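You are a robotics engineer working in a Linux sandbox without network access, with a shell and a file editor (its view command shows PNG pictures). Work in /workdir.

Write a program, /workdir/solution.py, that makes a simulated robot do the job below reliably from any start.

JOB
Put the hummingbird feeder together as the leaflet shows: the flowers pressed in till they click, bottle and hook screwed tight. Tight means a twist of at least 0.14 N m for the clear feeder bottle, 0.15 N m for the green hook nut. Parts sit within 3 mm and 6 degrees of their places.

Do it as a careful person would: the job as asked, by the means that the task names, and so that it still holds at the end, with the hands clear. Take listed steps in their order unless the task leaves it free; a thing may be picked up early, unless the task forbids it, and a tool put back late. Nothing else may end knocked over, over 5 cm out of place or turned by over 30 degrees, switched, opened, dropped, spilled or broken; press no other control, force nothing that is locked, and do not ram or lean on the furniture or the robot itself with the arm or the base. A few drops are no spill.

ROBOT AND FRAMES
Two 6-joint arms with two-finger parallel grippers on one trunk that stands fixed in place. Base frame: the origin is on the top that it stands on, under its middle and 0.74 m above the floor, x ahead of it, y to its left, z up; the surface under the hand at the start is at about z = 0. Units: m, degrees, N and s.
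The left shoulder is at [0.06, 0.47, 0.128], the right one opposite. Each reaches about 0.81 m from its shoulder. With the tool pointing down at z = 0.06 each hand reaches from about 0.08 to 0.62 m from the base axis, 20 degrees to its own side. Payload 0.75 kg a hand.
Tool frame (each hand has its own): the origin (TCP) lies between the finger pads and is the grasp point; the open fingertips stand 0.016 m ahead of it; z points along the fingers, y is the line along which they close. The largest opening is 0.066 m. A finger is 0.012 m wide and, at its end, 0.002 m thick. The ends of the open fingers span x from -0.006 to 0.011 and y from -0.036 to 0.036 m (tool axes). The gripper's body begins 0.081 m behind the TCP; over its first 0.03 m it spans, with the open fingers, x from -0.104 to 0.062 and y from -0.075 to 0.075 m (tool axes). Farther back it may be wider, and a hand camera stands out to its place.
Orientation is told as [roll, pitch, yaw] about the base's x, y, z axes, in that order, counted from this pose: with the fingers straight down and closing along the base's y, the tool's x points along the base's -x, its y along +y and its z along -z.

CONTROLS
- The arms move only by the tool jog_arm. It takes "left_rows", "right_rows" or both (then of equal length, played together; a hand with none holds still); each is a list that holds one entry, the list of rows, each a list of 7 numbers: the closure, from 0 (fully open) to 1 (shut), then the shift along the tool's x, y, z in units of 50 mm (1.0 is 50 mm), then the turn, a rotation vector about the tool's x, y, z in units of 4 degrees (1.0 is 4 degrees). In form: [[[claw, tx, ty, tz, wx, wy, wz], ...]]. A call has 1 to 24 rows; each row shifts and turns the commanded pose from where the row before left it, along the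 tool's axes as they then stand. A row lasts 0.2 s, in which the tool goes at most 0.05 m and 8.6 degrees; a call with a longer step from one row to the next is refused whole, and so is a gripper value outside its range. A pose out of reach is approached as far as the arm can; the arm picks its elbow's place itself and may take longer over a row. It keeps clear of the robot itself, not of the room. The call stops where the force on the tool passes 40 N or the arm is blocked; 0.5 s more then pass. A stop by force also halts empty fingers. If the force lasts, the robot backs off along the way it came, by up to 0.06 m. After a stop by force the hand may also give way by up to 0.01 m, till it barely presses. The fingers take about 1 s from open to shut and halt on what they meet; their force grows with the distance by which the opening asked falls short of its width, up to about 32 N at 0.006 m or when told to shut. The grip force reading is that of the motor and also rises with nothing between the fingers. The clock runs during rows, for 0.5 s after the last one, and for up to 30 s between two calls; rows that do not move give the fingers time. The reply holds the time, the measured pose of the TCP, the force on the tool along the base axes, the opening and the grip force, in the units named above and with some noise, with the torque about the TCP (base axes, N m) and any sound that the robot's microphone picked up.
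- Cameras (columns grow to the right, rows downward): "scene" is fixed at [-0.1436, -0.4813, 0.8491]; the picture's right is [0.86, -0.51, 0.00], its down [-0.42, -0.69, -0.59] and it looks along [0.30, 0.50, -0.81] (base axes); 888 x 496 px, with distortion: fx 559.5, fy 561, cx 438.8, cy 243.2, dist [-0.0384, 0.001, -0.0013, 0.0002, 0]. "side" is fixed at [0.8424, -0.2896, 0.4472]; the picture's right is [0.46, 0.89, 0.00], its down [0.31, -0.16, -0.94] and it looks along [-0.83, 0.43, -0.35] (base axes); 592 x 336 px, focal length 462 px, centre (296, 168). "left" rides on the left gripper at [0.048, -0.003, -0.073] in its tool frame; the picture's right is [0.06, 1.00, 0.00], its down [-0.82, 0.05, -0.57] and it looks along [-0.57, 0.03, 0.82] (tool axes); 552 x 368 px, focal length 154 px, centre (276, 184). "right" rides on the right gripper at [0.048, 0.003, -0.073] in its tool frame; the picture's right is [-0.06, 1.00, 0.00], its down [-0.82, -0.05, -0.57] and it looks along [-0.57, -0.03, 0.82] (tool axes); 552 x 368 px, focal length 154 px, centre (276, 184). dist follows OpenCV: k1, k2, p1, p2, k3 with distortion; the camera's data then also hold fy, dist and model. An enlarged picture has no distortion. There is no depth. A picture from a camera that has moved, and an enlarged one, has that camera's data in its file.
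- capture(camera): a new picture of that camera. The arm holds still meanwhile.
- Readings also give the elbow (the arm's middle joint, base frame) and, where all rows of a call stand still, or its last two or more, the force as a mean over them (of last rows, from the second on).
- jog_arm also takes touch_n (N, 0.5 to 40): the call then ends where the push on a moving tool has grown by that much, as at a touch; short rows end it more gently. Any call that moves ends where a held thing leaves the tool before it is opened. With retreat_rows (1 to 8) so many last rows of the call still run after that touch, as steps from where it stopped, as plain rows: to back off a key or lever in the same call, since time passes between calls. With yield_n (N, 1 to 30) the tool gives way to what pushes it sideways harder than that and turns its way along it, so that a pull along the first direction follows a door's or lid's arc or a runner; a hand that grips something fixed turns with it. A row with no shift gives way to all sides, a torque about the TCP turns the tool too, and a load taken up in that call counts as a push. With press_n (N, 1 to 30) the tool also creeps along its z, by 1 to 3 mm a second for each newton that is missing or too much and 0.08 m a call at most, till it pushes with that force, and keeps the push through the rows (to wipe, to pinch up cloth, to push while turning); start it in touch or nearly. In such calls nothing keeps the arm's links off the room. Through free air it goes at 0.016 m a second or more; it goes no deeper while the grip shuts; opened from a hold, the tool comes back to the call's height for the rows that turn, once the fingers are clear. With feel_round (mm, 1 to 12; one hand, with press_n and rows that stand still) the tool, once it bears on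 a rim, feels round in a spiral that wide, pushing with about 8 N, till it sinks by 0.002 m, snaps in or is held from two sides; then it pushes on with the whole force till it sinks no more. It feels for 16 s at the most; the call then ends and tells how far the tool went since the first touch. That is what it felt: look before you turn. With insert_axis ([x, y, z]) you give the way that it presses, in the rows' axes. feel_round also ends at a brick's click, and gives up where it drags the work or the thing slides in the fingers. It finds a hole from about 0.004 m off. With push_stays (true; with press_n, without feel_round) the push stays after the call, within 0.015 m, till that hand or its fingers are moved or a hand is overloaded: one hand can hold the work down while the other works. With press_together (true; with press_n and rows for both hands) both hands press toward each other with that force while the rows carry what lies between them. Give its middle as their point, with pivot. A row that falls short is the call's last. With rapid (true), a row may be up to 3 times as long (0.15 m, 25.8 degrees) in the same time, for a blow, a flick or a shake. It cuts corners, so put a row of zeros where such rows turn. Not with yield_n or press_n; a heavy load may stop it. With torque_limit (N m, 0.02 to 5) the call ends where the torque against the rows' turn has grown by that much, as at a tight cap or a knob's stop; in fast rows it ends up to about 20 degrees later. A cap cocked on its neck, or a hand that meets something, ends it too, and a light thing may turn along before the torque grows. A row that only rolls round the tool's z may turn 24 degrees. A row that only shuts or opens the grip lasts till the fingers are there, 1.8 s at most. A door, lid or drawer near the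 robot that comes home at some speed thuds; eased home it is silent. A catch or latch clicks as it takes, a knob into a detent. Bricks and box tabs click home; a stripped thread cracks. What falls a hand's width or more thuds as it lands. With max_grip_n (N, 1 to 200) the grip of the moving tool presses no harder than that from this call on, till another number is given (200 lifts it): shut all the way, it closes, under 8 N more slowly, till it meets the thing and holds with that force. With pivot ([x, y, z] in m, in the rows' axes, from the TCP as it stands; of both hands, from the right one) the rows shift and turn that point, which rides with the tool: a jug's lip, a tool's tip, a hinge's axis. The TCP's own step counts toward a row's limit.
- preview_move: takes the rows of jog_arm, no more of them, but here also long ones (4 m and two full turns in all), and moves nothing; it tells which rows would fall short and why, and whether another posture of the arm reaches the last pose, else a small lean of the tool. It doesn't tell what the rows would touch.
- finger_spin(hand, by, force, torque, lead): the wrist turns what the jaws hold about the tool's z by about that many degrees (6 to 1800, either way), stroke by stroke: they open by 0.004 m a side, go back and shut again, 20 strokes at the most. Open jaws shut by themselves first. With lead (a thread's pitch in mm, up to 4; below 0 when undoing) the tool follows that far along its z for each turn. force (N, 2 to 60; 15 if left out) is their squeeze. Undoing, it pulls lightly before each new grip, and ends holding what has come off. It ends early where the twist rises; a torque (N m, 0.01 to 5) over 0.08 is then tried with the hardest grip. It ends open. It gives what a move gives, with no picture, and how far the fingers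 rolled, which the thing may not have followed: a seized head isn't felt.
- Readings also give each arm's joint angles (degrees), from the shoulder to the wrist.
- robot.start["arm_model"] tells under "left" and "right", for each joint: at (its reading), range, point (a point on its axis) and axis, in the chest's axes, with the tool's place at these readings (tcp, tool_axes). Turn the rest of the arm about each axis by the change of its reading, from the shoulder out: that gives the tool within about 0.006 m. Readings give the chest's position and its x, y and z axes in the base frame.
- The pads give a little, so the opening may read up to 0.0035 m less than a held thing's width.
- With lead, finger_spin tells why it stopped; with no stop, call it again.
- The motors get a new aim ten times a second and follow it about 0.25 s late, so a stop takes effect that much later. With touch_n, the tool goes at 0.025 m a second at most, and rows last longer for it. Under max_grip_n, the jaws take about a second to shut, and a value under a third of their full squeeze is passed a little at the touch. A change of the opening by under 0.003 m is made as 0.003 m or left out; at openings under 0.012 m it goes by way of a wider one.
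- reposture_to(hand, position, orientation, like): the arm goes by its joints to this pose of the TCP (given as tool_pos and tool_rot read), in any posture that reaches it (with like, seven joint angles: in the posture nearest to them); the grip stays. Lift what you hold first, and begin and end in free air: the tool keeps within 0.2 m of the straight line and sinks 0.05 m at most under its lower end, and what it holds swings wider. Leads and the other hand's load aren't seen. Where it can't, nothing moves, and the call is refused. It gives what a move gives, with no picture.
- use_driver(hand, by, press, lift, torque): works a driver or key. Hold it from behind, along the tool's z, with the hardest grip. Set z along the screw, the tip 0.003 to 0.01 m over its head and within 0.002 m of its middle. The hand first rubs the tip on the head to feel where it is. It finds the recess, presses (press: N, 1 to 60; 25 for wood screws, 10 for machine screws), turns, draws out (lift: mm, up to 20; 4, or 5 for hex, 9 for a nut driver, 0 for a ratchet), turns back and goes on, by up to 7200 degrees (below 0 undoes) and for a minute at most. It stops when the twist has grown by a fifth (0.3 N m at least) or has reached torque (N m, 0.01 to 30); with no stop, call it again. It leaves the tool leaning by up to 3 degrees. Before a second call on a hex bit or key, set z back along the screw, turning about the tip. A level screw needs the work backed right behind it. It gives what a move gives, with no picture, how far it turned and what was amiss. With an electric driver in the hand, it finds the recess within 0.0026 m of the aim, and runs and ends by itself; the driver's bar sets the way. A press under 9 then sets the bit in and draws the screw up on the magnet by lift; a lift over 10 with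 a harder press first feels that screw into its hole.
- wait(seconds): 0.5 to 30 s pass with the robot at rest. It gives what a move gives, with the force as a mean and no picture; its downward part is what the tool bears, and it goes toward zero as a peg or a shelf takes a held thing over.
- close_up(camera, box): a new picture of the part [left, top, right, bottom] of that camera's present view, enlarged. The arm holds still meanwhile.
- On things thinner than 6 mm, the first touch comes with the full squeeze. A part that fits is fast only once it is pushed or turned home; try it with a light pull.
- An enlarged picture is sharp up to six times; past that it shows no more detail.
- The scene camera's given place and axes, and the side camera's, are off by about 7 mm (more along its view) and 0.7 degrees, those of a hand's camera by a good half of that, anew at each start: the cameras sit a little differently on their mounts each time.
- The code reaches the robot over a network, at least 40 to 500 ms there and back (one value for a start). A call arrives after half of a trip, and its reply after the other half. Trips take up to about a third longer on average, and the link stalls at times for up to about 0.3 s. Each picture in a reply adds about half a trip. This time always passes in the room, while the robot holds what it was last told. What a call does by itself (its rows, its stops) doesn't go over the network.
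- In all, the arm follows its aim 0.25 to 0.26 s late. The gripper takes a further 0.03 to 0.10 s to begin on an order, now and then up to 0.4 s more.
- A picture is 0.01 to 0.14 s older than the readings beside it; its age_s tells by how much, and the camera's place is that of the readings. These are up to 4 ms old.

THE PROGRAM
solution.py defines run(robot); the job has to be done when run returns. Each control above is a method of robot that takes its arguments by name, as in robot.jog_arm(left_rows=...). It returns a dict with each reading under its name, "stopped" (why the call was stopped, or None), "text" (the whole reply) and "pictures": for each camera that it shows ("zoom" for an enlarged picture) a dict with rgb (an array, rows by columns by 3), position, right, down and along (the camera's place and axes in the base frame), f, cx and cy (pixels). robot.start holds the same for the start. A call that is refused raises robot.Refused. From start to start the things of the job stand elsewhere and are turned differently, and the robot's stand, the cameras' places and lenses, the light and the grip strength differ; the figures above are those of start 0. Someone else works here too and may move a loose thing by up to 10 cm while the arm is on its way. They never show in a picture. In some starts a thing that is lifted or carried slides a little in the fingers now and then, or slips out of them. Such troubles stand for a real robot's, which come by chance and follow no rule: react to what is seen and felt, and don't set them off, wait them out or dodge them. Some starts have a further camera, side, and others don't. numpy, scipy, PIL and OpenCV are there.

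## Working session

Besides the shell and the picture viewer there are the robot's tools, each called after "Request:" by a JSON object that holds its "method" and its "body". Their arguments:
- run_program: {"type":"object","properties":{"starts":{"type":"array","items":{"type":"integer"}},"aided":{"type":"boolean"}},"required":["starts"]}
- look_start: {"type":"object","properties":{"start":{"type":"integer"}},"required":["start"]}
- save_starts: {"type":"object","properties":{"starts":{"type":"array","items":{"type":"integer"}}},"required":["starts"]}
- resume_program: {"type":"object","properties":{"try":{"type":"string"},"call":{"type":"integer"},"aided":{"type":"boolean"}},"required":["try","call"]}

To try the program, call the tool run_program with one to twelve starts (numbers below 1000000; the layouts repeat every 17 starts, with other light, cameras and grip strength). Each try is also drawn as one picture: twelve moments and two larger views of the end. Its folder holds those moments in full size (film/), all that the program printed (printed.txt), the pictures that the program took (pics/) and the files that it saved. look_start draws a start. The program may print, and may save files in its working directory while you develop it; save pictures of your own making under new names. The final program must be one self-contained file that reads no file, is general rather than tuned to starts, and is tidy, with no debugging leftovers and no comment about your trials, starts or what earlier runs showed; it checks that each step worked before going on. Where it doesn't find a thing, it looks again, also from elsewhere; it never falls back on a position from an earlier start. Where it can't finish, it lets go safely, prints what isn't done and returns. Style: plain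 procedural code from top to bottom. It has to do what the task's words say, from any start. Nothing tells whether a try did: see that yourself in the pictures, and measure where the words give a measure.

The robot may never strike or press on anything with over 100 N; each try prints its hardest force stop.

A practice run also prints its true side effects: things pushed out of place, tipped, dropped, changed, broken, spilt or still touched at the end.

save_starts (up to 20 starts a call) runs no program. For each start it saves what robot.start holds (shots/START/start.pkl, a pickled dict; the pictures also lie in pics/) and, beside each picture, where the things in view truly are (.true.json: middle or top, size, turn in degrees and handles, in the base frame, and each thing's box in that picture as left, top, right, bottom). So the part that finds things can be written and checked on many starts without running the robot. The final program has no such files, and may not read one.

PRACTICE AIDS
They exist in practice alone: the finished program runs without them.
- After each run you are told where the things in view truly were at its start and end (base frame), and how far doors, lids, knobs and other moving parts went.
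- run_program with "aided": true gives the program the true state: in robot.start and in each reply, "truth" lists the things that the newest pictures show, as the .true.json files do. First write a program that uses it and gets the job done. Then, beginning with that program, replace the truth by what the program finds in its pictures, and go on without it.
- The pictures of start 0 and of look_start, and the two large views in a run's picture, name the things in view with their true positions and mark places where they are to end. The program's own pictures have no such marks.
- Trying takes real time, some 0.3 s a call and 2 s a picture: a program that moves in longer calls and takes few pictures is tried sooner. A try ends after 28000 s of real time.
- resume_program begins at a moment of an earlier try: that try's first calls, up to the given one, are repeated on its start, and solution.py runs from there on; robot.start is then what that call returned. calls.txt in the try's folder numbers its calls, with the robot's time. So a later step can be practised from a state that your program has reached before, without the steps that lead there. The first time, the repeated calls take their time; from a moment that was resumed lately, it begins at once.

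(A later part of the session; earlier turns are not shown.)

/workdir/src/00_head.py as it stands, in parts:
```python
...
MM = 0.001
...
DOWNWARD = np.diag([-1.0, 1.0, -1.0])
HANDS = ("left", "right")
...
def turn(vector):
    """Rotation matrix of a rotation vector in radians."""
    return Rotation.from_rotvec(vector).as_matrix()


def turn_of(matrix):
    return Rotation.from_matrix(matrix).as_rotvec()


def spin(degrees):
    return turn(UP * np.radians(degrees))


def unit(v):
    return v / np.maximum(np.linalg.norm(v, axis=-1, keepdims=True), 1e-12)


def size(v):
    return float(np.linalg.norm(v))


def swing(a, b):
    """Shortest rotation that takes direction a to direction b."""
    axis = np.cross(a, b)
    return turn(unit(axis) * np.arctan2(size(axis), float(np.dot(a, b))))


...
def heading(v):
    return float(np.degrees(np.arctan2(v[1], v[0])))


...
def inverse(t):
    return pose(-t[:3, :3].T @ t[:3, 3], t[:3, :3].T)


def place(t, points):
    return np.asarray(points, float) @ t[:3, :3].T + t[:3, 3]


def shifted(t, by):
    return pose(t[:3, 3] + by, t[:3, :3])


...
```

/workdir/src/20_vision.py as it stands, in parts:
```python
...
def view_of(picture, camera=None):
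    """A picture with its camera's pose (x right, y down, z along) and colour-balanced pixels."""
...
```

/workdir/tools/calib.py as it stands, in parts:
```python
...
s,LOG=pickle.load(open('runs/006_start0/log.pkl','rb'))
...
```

View /workdir/pics/a.png

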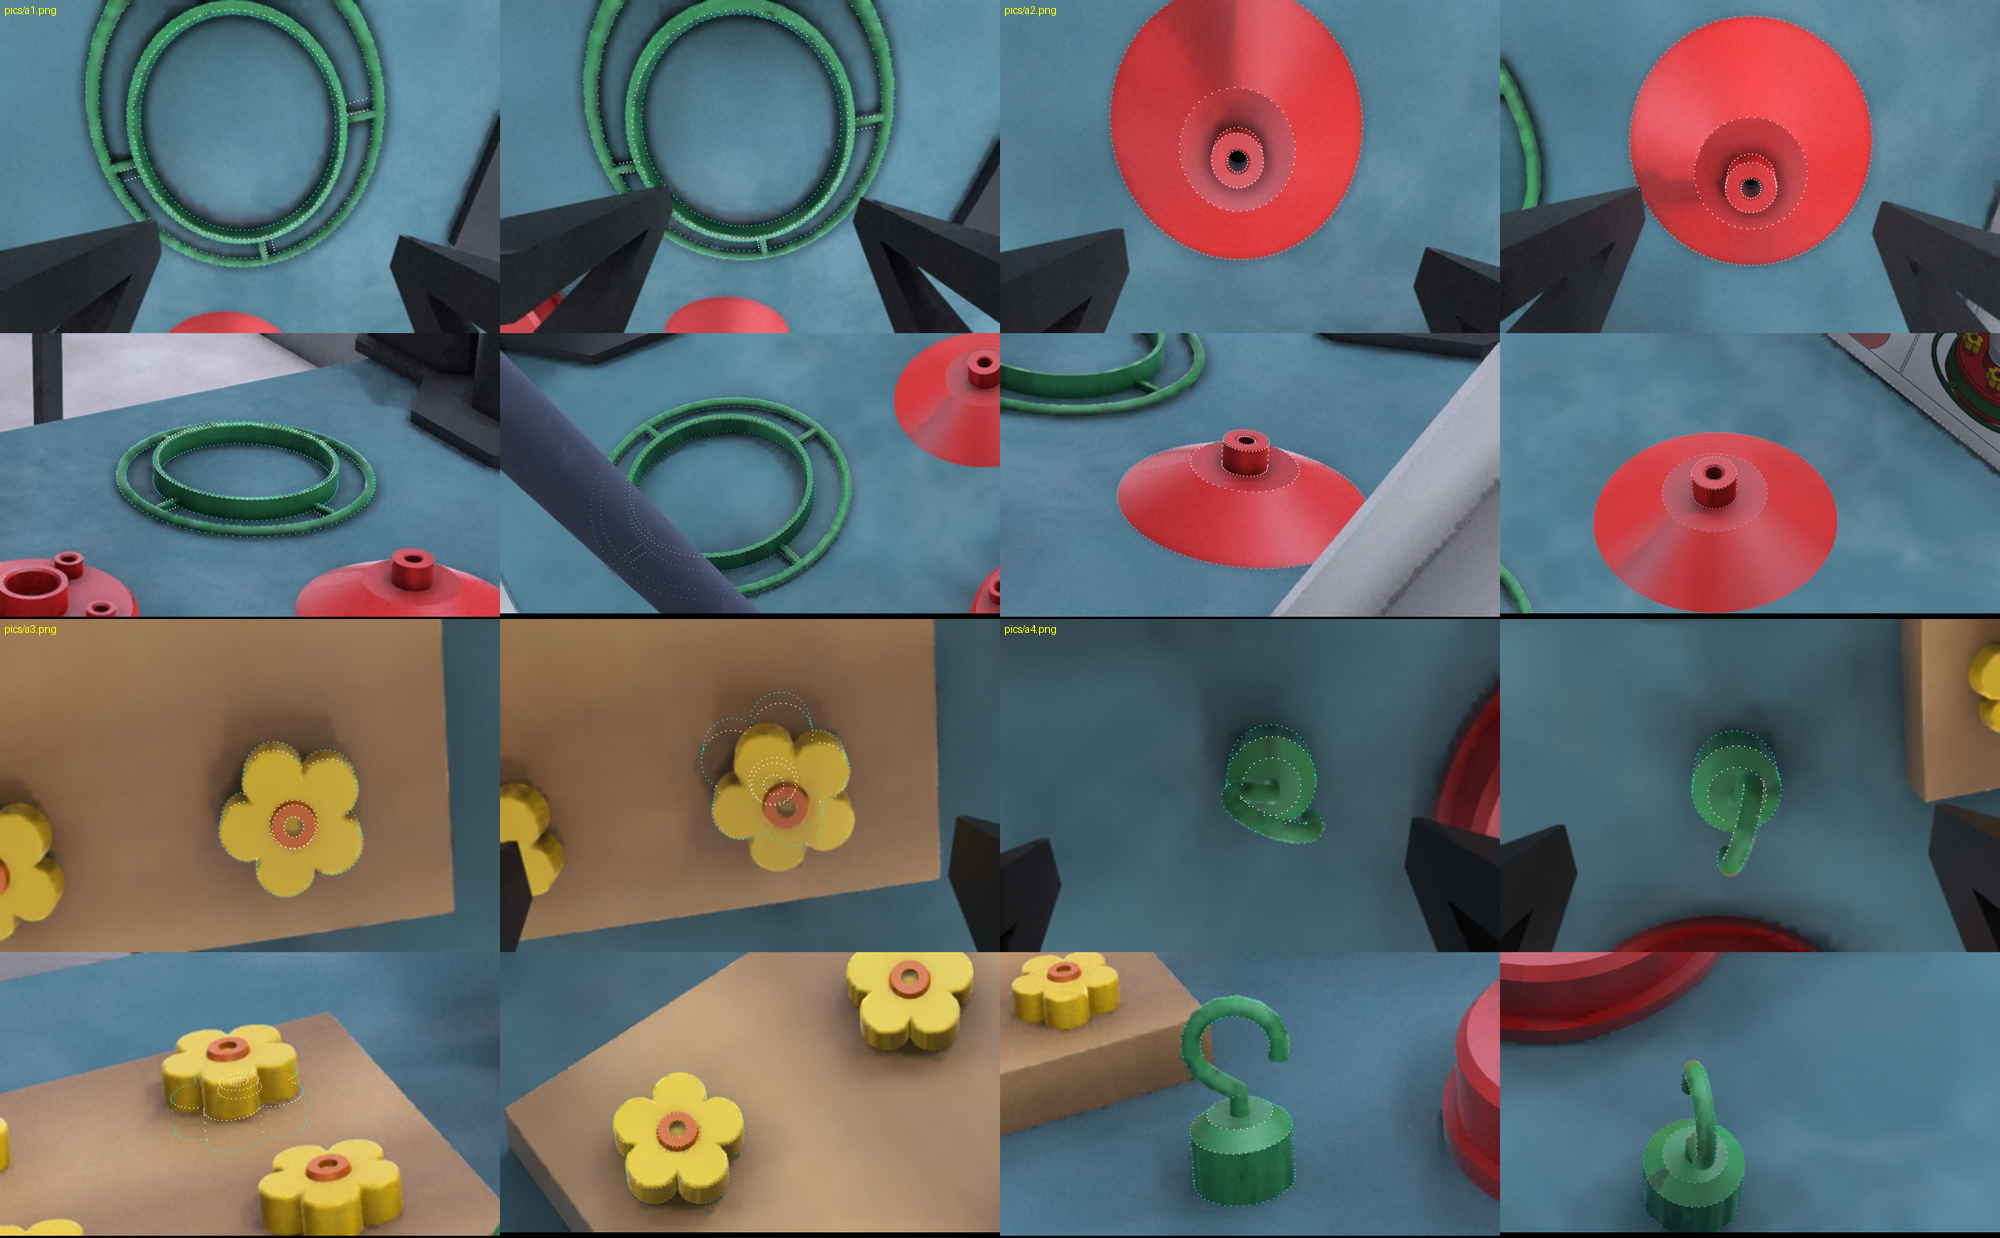

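View /workdir/pics/a5.png

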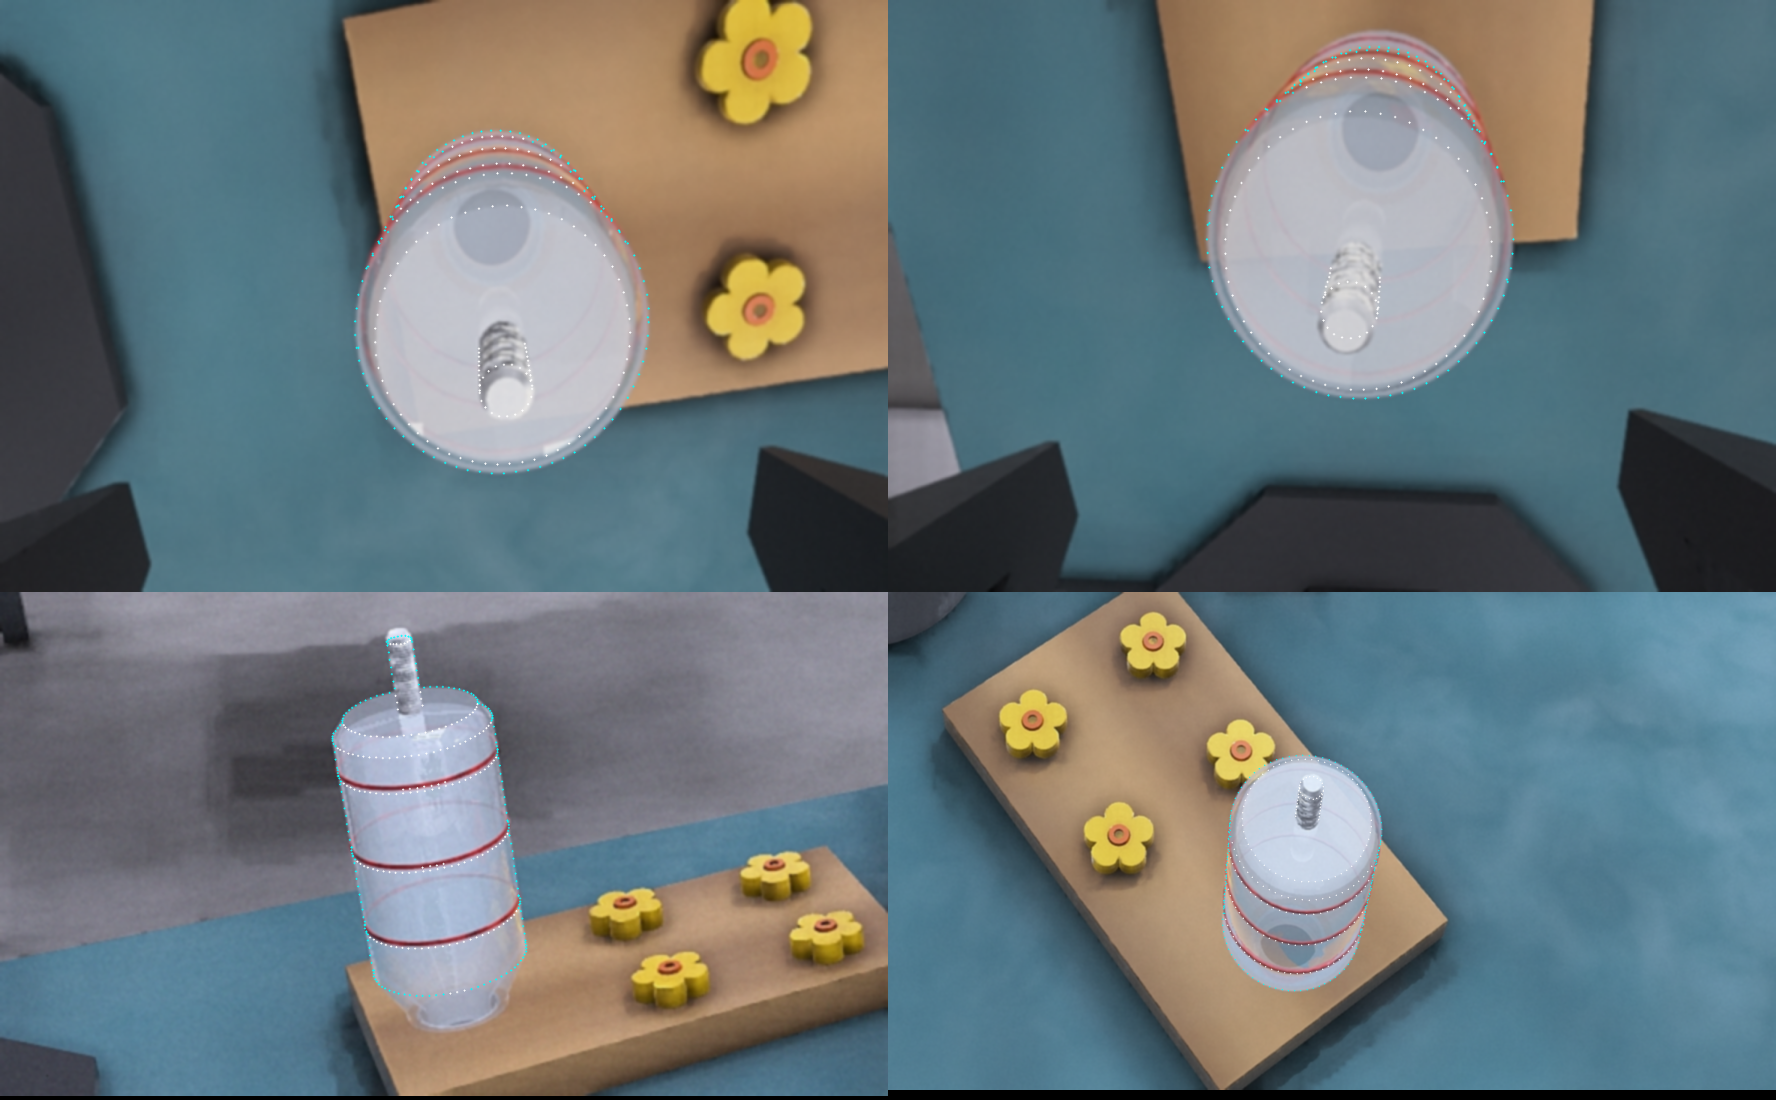

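```bash
cd /workdir
cat > src/30_motion.py <<'EOF'

# ---------------------------------------------------------------- arms

JOINTS = [0, 1, 3, 4, 5, 6]
FRICTION_BAND = np.radians([0.2, 0.7, 0.42, 0.3, 0.35, 0.3])
STEP_SCATTER = np.radians([0.1, 0.12, 0.13, 0.12, 0.15, 0.12])
FULL_OPENING = 0.066
TIP = 0.016


class Trouble(Exception):
    """A step did not work."""


def new_arm(robot, hand):
    start = robot.start
    model = start["arm_model"][hand]
    chest = pose(start["chest position"], Rotation.from_matrix(np.array(start["chest axes"]).T).as_matrix())
    arm = {"robot": robot, "hand": hand, "grip": 0.0, "play": np.zeros(6), "sounds": [],
           "zero": np.radians(np.array(model["at"])[JOINTS]),
           "limits": np.radians(np.array(model["range"])[JOINTS]),
           "axes": unit(np.array(model["axis"])[JOINTS]) @ chest[:3, :3].T,
           "points": place(chest, np.array(model["point"])[JOINTS]),
           "tool": chest @ pose(model["tcp"], Rotation.from_matrix(np.array(model["tool_axes"]).T).as_matrix()),
           "offsets": np.zeros(6), "doubt": np.diag(np.radians([0.7, 1.0, 1.2, 2.0, 2.0, 1.5]) ** 2)}
    take_readings(arm, start)
    arm["given_mount"] = inverse(arm["read"]) @ view_of(start["pictures"][hand])["camera"]
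    arm["mount"] = arm["given_mount"].copy()
    return arm


def chain(arm, joints):
    """The tool's pose and Jacobian at these joint angles."""
    t, axes, points = np.eye(4), [], []
    turns = Rotation.from_rotvec(arm["axes"] * (joints - arm["zero"])[:, None]).as_matrix()
    for axis, point, rotation in zip(arm["axes"], arm["points"], turns):
        axes.append(t[:3, :3] @ axis)
        points.append(place(t, point))
        t = t @ pose(point - rotation @ point, rotation)
    t = t @ arm["tool"]
    return t, np.vstack([np.cross(axes, t[:3, 3] - np.array(points)).T, np.array(axes).T])


def difference(a, b):
    """The shift and turn that take pose a to pose b."""
    return np.r_[b[:3, 3] - a[:3, 3], turn_of(b[:3, :3] @ a[:3, :3].T)]


def joints_for(arm, goal, joints):
    for _ in range(30):
        t, jacobian = chain(arm, joints)
        step = np.linalg.solve(jacobian.T @ jacobian + 1e-7 * np.eye(6), jacobian.T @ difference(t, goal))
        joints = joints + step * min(1.0, 0.4 / max(np.abs(step).max(), 1e-9))
        if np.abs(step).max() < 1e-5:
            break
    return joints


def take_readings(arm, reply):
    hand = arm["hand"]
    rotation = Rotation.from_euler("xyz", reply[hand + "_tool_rot"], degrees=True).as_matrix() @ DOWNWARD
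    arm["read"] = pose(reply[hand + "_tool_pos"], rotation)
    arm["joints"] = joints_for(arm, arm["read"], np.radians(np.array(reply[hand + "_joint angles"])[JOINTS]))
    arm["force"] = np.array(reply.get(hand + "_mean force", reply[hand + "_ft_force"]))
    arm["moment"] = np.array(reply[hand + "_moment"])
    arm["width"] = reply[hand + "_width"]


def true_pose(arm, joints=None):
    """Where the tool is, with the joints' offsets as far as they are known."""
    return chain(arm, (arm["joints"] if joints is None else joints) + arm["offsets"])[0]


def rows_through(poses, grip):
    rows = []
    for a, b in zip(poses, poses[1:]):
        step = inverse(a) @ b
        rows.append([float(x) for x in np.r_[grip, step[:3, 3] / 0.05, np.degrees(turn_of(step[:3, :3])) / 4]])
    return rows


def jog(arm, rows, **options):
    """Play the rows. Returns the last reply."""
    for k in range(0, len(rows), 24):
        reply = arm["robot"].jog_arm(**{arm["hand"] + "_rows": [rows[k:k + 24]]}, **options)
        take_readings(arm, reply)
        if reply["stopped"]:
            break
    return reply


def still(arm, count=1):
    return [[float(arm["grip"]), 0.0, 0.0, 0.0, 0.0, 0.0, 0.0]] * count


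def follow(arm, path, rest=0, **options):
    """Drive the joints along a path, each led by the width of its friction band."""
    before, play = arm["joints"], arm["play"].copy()
    aims, previous = [before + play], before
    for joints in path:
        moving = np.abs(joints - previous) > 1e-4
        wanted = np.where(moving, np.sign(joints - previous) * FRICTION_BAND, play)
        if len(aims) == 1 and len(path) > 1 and np.abs(wanted - play).max() > 1e-3:
            aims.append(previous + wanted)
        play, previous = wanted, joints
        aims.append(joints + play)
    reply = jog(arm, rows_through([chain(arm, a)[0] for a in aims], arm["grip"]) + still(arm, rest), **options)
    moved, left = arm["joints"] - before, aims[-1] - arm["joints"]
    trust = np.clip(np.abs(moved) / np.radians(0.6), 0, 1) * (np.abs(play) > 0) * (np.sign(moved) == np.sign(play))
    arm["play"] = np.clip(left + trust * (play - left), -1.6 * FRICTION_BAND, 1.6 * FRICTION_BAND)
    if reply["stopped"]:
        arm["play"] = np.zeros(6)
    return reply


def straight_path(arm, goal, step, joints=None):
    """Joint angles along the straight way to a true pose; the wrist rolls the way that its range allows."""
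    joints = arm["joints"] if joints is None else joints
    here = true_pose(arm, joints)
    lean = turn_of(swing(here[:3, 2], goal[:3, 2]))
    roll = heading((goal[:3, :3].T @ turn(lean) @ here[:3, :3])[0])
    best = None
    for angle in sorted((roll, roll - 360, roll + 360), key=abs)[:2]:
        count = int(max(1, np.ceil(size(goal[:3, 3] - here[:3, 3]) / step),
                        np.ceil(np.hypot(angle, np.degrees(size(lean))) / 7.0)))
        path, at = [], joints + arm["offsets"]
        for t in np.arange(1, count + 1) / count:
            at = joints_for(arm, pose(here[:3, 3] + t * (goal[:3, 3] - here[:3, 3]),
                                      turn(lean * t) @ here[:3, :3] @ spin(angle * t)), at)
            path.append(at - arm["offsets"])
        excess = max(0.0, abs(path[-1][5]) - arm["limits"][5, 1] + 0.03)
        if best is None or excess < best[0]:
            best = (excess, path)
        if excess == 0:
            break
    return best[1]


def move(arm, goal, step=0.028, **options):
    return follow(arm, straight_path(arm, goal, step), **options)


def trim(arm, goal, point=(0.0, 0.0, TIP), flat=0.5 * MM, tall=1.0 * MM, tilt=1.0, tries=6):
    """Bring a point of the tool to its goal with as few and as fine joints as will do."""
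    for attempt in range(tries + 1):
        here, jacobian = chain(arm, arm["joints"] + arm["offsets"])
        lever = here[:3, :3] @ np.array(point)
        error = difference(here, goal)
        error[:3] = place(goal, point) - place(here, point)
        done = size(error[:2]) < flat and abs(error[2]) < tall and np.degrees(size(error[3:])) < tilt * 1.3
        if done or attempt == tries:
            return done
        jacobian[:3] += np.cross(jacobian[3:].T, lever).T
        weights = 1 / np.array([flat, flat, tall] + [np.radians(tilt)] * 3)
        slopes, error = jacobian * weights[:, None], error * weights
        best = None
        for pattern in range(1, 64):
            used = np.array([pattern >> k & 1 for k in range(6)], bool)
            step = np.zeros(6)
            step[used] = np.linalg.lstsq(slopes[:, used], error, rcond=None)[0]
            cost = size(slopes @ step - error) ** 2 + 0.5 * ((slopes * STEP_SCATTER)[:, used] ** 2).sum()
            if best is None or cost < best[0]:
                best = (cost, step)
        count = int(np.ceil(max(np.abs(best[1]).max() / 0.03, 1)))
        follow(arm, [arm["joints"] + best[1] * (k + 1) / count for k in range(count)])


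def set_opening(arm, width, **options):
    arm["grip"] = float(np.clip(1 - width / FULL_OPENING, 0, 1))
    return jog(arm, still(arm), **options)

EOF
cat > tools/build.sh <<'EOF'
#!/bin/bash
# usage: tools/build.sh files...  (concatenates into solution.py)
cd /workdir; cat "$@" > solution.py; python3 -m py_compile solution.py && echo built $(wc -l < solution.py)
EOF
chmod +x tools/build.sh
cat > tools/x1.py <<'EOF'
import pickle
def run(robot):
    rng=np.random.default_rng(0); LOG=[]; PICS=[]
    arms={h:new_arm(robot,h) for h in HANDS}
    global follow
    plain=follow; tag=['']
    def logged(arm,path,**k):
        q,u=arm['joints'].copy(),arm['play'].copy(); r=plain(arm,path,**k)
        LOG.append((tag[0],arm['hand'],q,u,path[-1],arm['joints'].copy(),arm['play'].copy())); return r
    follow=logged
    move(arms['left'],pose([0.2,0.3,0.3],DOWNWARD))
    a=arms['right']
    move(a,pose([0.17,-0.03,0.25],DOWNWARD))
    for base in ([0.16,0.0,0.09],[0.16,0.0,0.2]):
      for i in range(10):
        g=pose(np.array(base)+rng.uniform(-1,1,3)*[0.006,0.006,0.003],spin(rng.uniform(-5,5))@DOWNWARD)
        tag[0]='move'; move(a,g); e0=difference(true_pose(a),g); n=len(LOG)
        tag[0]='trim'; ok=trim(a,g); e=difference(true_pose(a),g)
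        p0=place(true_pose(a),(0,0,TIP))
        tag[0]='down'
        if i%2: move(a,shifted(true_pose(a),[0,0,-0.004]),step=0.002)
        else:
            J=chain(a,a['joints'])[1]; d=np.zeros(6); d[1]=-0.004/J[2,1]; follow(a,[a['joints']+d/2,a['joints']+d])
        print(np.round(e0[:3]*1000,1),np.round(np.degrees(e0[3:]),1),'trims',len(LOG)-n-1,ok,np.round(e[:3]*1000,1),np.round(np.degrees(e[3:]),1),'down',i%2,np.round((place(true_pose(a),(0,0,TIP))-p0)*1000,1))
    d=np.array([t for t in robot.start['truth'] if 'dish' in t['name']][0]['centre'])
    for h in ('right','left'):
        a=arms[h]; tag[0]='x'
        move(a,pose([d[0],d[1],0.2],DOWNWARD))
        for yaw in (0,60,120,-60,0):
            move(a,pose([d[0],d[1],0.11],spin(yaw*(1 if h=='right' else -1))@DOWNWARD))
            p=robot.close_up(camera=h,box=[176,50,376,200])['pictures']['zoom']; PICS.append(('dish',h,0.066,p,a['read']))
        move(a,pose([0.2,0.35*(1 if h=='left' else -1),0.25],DOWNWARD))
        for w in (0.066,0.044,0.022):
            set_opening(a,w); jog(a,still(a,2))
            p=robot.close_up(camera=h,box=[196,120,356,210])['pictures']['zoom']; PICS.append(('tips',h,a['width'],p,a['read']))
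        set_opening(a,0.066)
    pickle.dump((robot.start,LOG,PICS),open('log.pkl','wb'))
EOF
tools/build.sh src/00_head.py src/20_vision.py src/30_motion.py tools/x1.py
```

```text
built 488
```

Request:
{"method": "run_program", "body": {"starts": [2,14], "aided": true}}

```text
start 2: the program ran to its end; ended at 178 s after 179 calls; force stops 0; side effects: none; picture: runs/007_start2/film.png
truly, at the start (base frame, m): red feeder dish middle [0.147, 0.049, 0.02], turned -66.0 degrees; green perch ring middle [0.046, 0.259, 0.006], turned -74.0 degrees; red feeder roof middle [0.239, 0.283, 0.017], turned -106.0 degrees; yellow feeder flower middle [0.005, -0.187, 0.019], turned -89.0 degrees; yellow feeder flower middle [0.005, -0.247, 0.019], turned -89.0 degrees; yellow feeder flower middle [0.065, -0.186, 0.019], turned -89.0 degrees; yellow feeder flower middle [0.065, -0.246, 0.019], turned -89.0 degrees; clear feeder bottle middle [0.036, -0.316, 0.086], turned -89.0 degrees; green hook nut middle [0.133, -0.066, 0.026], turned -118.0 degrees; leaflet middle [0.455, 0.188, 0.133], turned -85.0 degrees; drying board middle [0.035, -0.251, 0.009], turned -89.0 degrees
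truly, at the end (base frame, m): red feeder dish middle [0.147, 0.049, 0.02], turned -66.0 degrees; green perch ring middle [0.046, 0.259, 0.006], turned -74.0 degrees; red feeder roof middle [0.239, 0.283, 0.017], turned -106.0 degrees; yellow feeder flower middle [0.005, -0.187, 0.019], turned -89.0 degrees; yellow feeder flower middle [0.005, -0.247, 0.019], turned -89.0 degrees; yellow feeder flower middle [0.065, -0.186, 0.019], turned -89.0 degrees; yellow feeder flower middle [0.065, -0.246, 0.019], turned -89.0 degrees; clear feeder bottle middle [0.036, -0.316, 0.086], turned -89.0 degrees; green hook nut middle [0.133, -0.066, 0.026], turned -118.0 degrees; drying board middle [0.035, -0.251, 0.009], turned -89.0 degrees; leaflet middle [0.455, 0.188, 0.133], turned -85.0 degrees
[-3.4 -2.4 -1.4] [-0.2 -0.1  0.1] trims 6 False [0.2 0.8 1.7] [-0.1 -0.2 -0.2] down 0 [ 1.2 -1.3 -2.7]
[ 3.  -0.1 -3. ] [-0.1 -0.3 -0.1] trims 6 False [-0.8 -1.   0.5] [ 0.6  0.6 -0.2] down 1 [ 0.5  0.6 -3. ]
[ 1.  -1.8  2.2] [-0.1  0.   0.1] trims 6 False [-0.2 -2.   0.7] [-0.9  0.5 -0.3] down 0 [-0.6  0.4 -0.9]
[-1.6  0.7 -0.1] [0.  0.1 0.3] trims 1 True [ 0.3  0.3 -0.2] [-0.2 -0.4 -0.3] down 1 [-0.3  0.2 -1.8]
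[ 0.8  0.6 -2.7] [ 0.1 -0.   0.3] trims 6 False [ 0.1 -0.9 -0.3] [0.3 0.6 0.1] down 0 [ 0.1  1.  -3.6]
[2.5 1.9 3. ] [ 0.4 -0.4 -0.3] trims 6 False [-0.6  3.1  0.4] [0.3 0.5 0.1] down 1 [ 0.5  4.1 -0.5]
[-2.   1.6 -1.7] [-0.3 -0.2  0.6] trims 6 False [-0.2 -0.4 -1.2] [-0.  -1.  -0.2] down 0 [-1.4  0.6 -3.5]
[1.5 0.4 1.4] [ 0.3  0.2 -0. ] trims 1 True [ 0.  -0.3 -0.2] [ 0.2  0.6 -0.1] down 1 [-0.3 -2.4 -6. ]
[-0.6  1.5  2.6] [ 0.6 -0.4  0.2] trims 4 True [ 0.1 -0.1 -0. ] [0.4 0.1 0.1] down 0 [-0.1 -2.2 -3.7]
[-0.4 -4.9 -1.9] [-0.9 -0.1 -0.1] trims 6 False [-0.2 -0.8 -0.7] [ 0.1 -0.5 -0.1] down 1 [-2.  -3.6 -8.1]
[-1.5  0.5 -4.5] [0.3 0.1 0.5] trims 6 False [ 0.1 -1.   0.3] [-0.8 -0.2 -0.2] down 0 [ 1.2  1.  -1.1]
[ 1.2  2.  -2.8] [ 0.3 -0.1 -0.3] trims 4 True [ 0.3 -0.3  0.2] [-0.3  0.4  0.1] down 1 [-0.1  0.7 -3.1]
[ 2.3  0.8 -0.4] [ 0.2 -0.3 -0. ] trims 6 True [ 0.2 -0.  -1. ] [0.3 0.4 0.4] down 0 [ 0.7  1.3 -8.8]
[-1.2 -1.4  0. ] [-0.1 -0.2  0.1] trims 6 False [-0.2  0.8 -0.1] [-0.1 -0.4  0.2] down 1 [-0.8 -1.1 -3.4]
[ 2.3  1.7 -3.1] [-0.2  0.3 -0.3] trims 4 True [ 0.  -0.   0.1] [0.7 0.8 0. ] down 0 [-0.9  0.5 -2.9]
[-2.  -0.9  1.8] [0.1 0.2 0.1] trims 2 True [-0.3 -0.2  0.4] [-0.3 -0.3  0. ] down 1 [ 0.3  0.1 -2.6]
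[ 0.5  1.4 -0.8] [-0.  -0.  -0.3] trims 1 True [ 0.1 -0.5  0.4] [0.3 0.2 0.1] down 0 [-0.1  1.6 -1.1]
[-0.5 -1.3  2.4] [-0.2 -0.2  0.1] trims 6 False [-0.4 -0.4  0.8] [-0.6 -0.2 -0. ] down 1 [-0.   0.4 -4.1]
[ 1.7  1.7 -2. ] [0.  0.1 0.3] trims 5 True [ 0.1 -0.3  0.1] [ 0.7  0.3 -0.1] down 0 [ 0.  -0.2 -2.1]
[-0.8 -0.8  4.3] [ 0.4 -0.3 -0.1] trims 3 True [ 0.1 -0.1 -0.4] [-0.4 -0.4  0.3] down 1 [ 0.   0.4 -2.3]

start 14: the program ran to its end; ended at 182 s after 171 calls; force stops 0; side effects: none; picture: runs/007_start14/film.png
truly, at the start (base frame, m): red feeder dish middle [0.138, 0.033, 0.02], turned -96.0 degrees; green perch ring middle [0.044, 0.272, 0.006], turned -71.0 degrees; red feeder roof middle [0.255, 0.271, 0.017], turned -53.0 degrees; yellow feeder flower middle [0.025, -0.187, 0.019], turned -82.0 degrees; yellow feeder flower middle [0.033, -0.247, 0.019], turned -82.0 degrees; yellow feeder flower middle [0.084, -0.179, 0.019], turned -82.0 degrees; yellow feeder flower middle [0.092, -0.239, 0.019], turned -82.0 degrees; clear feeder bottle middle [0.072, -0.311, 0.086], turned -82.0 degrees; green hook nut middle [0.281, 0.0, 0.026], turned -59.0 degrees; leaflet middle [0.471, 0.283, 0.133], turned -92.0 degrees; drying board middle [0.063, -0.247, 0.009], turned -82.0 degrees
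truly, at the end (base frame, m): red feeder dish middle [0.138, 0.033, 0.02], turned -96.0 degrees; green perch ring middle [0.044, 0.272, 0.006], turned -71.0 degrees; red feeder roof middle [0.255, 0.271, 0.017], turned -53.0 degrees; yellow feeder flower middle [0.025, -0.187, 0.019], turned -82.0 degrees; yellow feeder flower middle [0.033, -0.247, 0.019], turned -82.0 degrees; yellow feeder flower middle [0.084, -0.179, 0.019], turned -82.0 degrees; yellow feeder flower middle [0.092, -0.239, 0.019], turned -82.0 degrees; clear feeder bottle middle [0.072, -0.311, 0.086], turned -82.0 degrees; green hook nut middle [0.281, 0.0, 0.026], turned -59.0 degrees; drying board middle [0.063, -0.247, 0.009], turned -82.0 degrees; leaflet middle [0.471, 0.283, 0.133], turned -92.0 degrees
[-2.8  1.3  0.1] [0.1 0.1 0.1] trims 6 False [ 0.3 -1.   2.5] [-0.3 -0.5  0.3] down 0 [-0.8 -0.6 -6.4]
[ 0.1  0.1 -2.7] [-0.   0.3 -0.4] trims 6 False [-0.1 -0.3  2.5] [ 0.3  0.2 -0.1] down 1 [ 0.3  2.3 -1.1]
[1.5 1.6 2.4] [ 0.7 -0.5  0. ] trims 6 False [-0.3  0.7  0.6] [-0.1  0.5 -0.1] down 0 [-0.  -1.8 -2.5]
[-0.7 -2.4 -1.3] [-0.3 -0.4  0.5] trims 4 True [-0.2 -0.4  0.7] [ 0.1 -0.5 -0.1] down 1 [ 0.4  1.4 -2.8]
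[ 0.6  0.9 -3.2] [-0.1  0.3 -0.6] trims 3 True [ 0.6 -0.3  1. ] [0.5 0.4 0.1] down 0 [ 0.4  2.3 -3. ]
[2.3 0.7 2.8] [ 0.6 -0.4 -0.3] trims 3 True [ 0.3  0.3 -0.9] [-0.3  0.3 -0.1] down 1 [-0.6 -1.7 -5.1]
[-2.   1.2 -3.9] [0.1 0.  0.6] trims 3 True [-0.  -0.1 -0.4] [ 0.4 -0.8 -0.1] down 0 [-1.5 -0.7 -4. ]
[ 0.3 -0.7  1. ] [-0.1  0.1 -0.2] trims 5 True [ 0.2 -0.2  0.9] [ 0.6  0.3 -0. ] down 1 [ 0.8  0.9 -4.1]
[ 1.2 -0.1  2.5] [ 0.5 -0.2  0.1] trims 6 False [-0.3 -0.3  0.5] [-0.2  0.8 -0.2] down 0 [ 0.1  0.  -1. ]
[ 0.2  1.6 -2.1] [ 0.1 -0.2  0.1] trims 6 False [-0.4 -0.8  0.3] [-0.1 -0.5 -0. ] down 1 [ 0.2  0.5 -4.1]
[-0.1  0.7 -1. ] [ 0.3 -0.   0.5] trims 6 True [0.2 0.1 0.7] [ 0.1  0.1 -0. ] down 0 [ 0.5 -0.3 -3.4]
[ 2.4 -0.2 -2.7] [ 0.  -0.2 -0.2] trims 1 True [ 0.3 -0.4 -0.4] [ 0.5  0.4 -0.1] down 1 [ 0.6  0.6 -4.1]
[-0.2  1.4  0.9] [ 0.4 -0.3 -0.1] trims 1 True [0.1 0.2 0.4] [ 0.2 -0.4  0.3] down 0 [-0.3  1.3 -2. ]
[-3.8 -1.4  0.4] [-0.1  0.3 -0.1] trims 2 True [0.  0.3 0.5] [-0.  -0.7 -0.2] down 1 [ 0.7  1.  -3.2]
[ 1.3  0.5 -3.5] [-0.1  0.2  0.1] trims 1 True [ 0.5 -0.3 -0. ] [ 0.4  0.3 -0.3] down 0 [ 0.1  0.3 -3.1]
[-0.7  0.5  1.1] [-0.1 -0.   0.4] trims 6 True [-0.2 -0.2  0.3] [ 0.  -0.4  0.1] down 1 [ 1.5  0.3 -4.4]
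[ 1.4  0.8 -1.5] [-0.   0.2 -0.2] trims 1 True [ 0.2  0.2 -0.9] [0.1 0.4 0.2] down 0 [ 0.5  0.6 -3.4]
[-1.6 -1.   2.3] [-0.2 -0.1  0.1] trims 6 False [ 1.1  1.2 -0.5] [-0.  -1.1 -0.2] down 1 [ 0.   2.8 -1.5]
[-0.5  0.8 -2.3] [ 0.1 -0.  -0. ] trims 6 False [-0.6 -0.3 -2.2] [-0.4  0.6 -0.2] down 0 [ 1.   2.6 -0.5]
[1.2 3.2 0.2] [ 0.8 -0.6  0.1] trims 5 True [-0.4  0.3 -0.5] [ 0.2 -0.2  0.4] down 1 [ 0.1  0.7 -5.8]
```

```bash
cd /workdir && ls -la . src tools runs
```

```text
.:
total 64
drwxr-xr-x  9 agent agent  4096 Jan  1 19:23 .
drwxr-xr-x 22 root  root   4096 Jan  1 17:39 ..
drwxr-xr-x  2 agent agent  4096 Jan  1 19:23 __pycache__
drwxr-xr-x  3 agent agent  4096 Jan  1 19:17 pics
drwxr-xr-x 11 agent agent  4096 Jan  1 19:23 runs
drwxr-xr-x 19 agent agent  4096 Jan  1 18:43 shots
-rw-r--r--  1 agent agent 21837 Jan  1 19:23 solution.py
drwxr-xr-x  2 agent agent  4096 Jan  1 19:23 src
drwxr-xr-x  3 agent agent  4096 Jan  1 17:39 start0
drwxr-xr-x  2 agent agent  4096 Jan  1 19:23 tools

runs:
total 44
drwxr-xr-x 11 agent agent 4096 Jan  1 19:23 .
drwxr-xr-x  9 agent agent 4096 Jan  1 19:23 ..
drwxr-xr-x  4 agent agent 4096 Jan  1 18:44 002_start1
drwxr-xr-x  4 agent agent 4096 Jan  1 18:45 003_start1
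drwxr-xr-x  4 agent agent 4096 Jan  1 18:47 004_start1
drwxr-xr-x  4 agent agent 4096 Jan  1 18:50 005_start0
drwxr-xr-x  4 agent agent 4096 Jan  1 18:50 005_start7
drwxr-xr-x  4 agent agent 4096 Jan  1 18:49 005_start9
drwxr-xr-x  4 agent agent 4096 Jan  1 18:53 006_start0
drwxr-xr-x  4 agent agent 4096 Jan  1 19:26 007_start14
drwxr-xr-x  4 agent agent 4096 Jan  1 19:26 007_start2

src:
total 32
drwxr-xr-x 2 agent agent  4096 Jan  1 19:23 .
drwxr-xr-x 9 agent agent  4096 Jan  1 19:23 ..
-rw-r--r-- 1 agent agent  1717 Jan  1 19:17 00_head.py
-rw-r--r-- 1 agent agent 10428 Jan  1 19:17 20_vision.py
-rw-r--r-- 1 agent agent  7564 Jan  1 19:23 30_motion.py

tools:
total 44
drwxr-xr-x 2 agent agent 4096 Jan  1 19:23 .
drwxr-xr-x 9 agent agent 4096 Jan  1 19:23 ..
-rw-r--r-- 1 agent agent  920 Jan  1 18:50 an1.py
-rwxr-xr-x 1 agent agent  186 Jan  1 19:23 build.sh
-rw-r--r-- 1 agent agent 3440 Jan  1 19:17 calib.py
-rw-r--r-- 1 agent agent  415 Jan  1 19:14 dump.py
-rw-r--r-- 1 agent agent 1603 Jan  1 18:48 kin.py
-rw-r--r-- 1 agent agent 5102 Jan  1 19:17 models0.py
-rw-r--r-- 1 agent agent  644 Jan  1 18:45 sheet.py
-rw-r--r-- 1 agent agent 2128 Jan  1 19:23 x1.py
```

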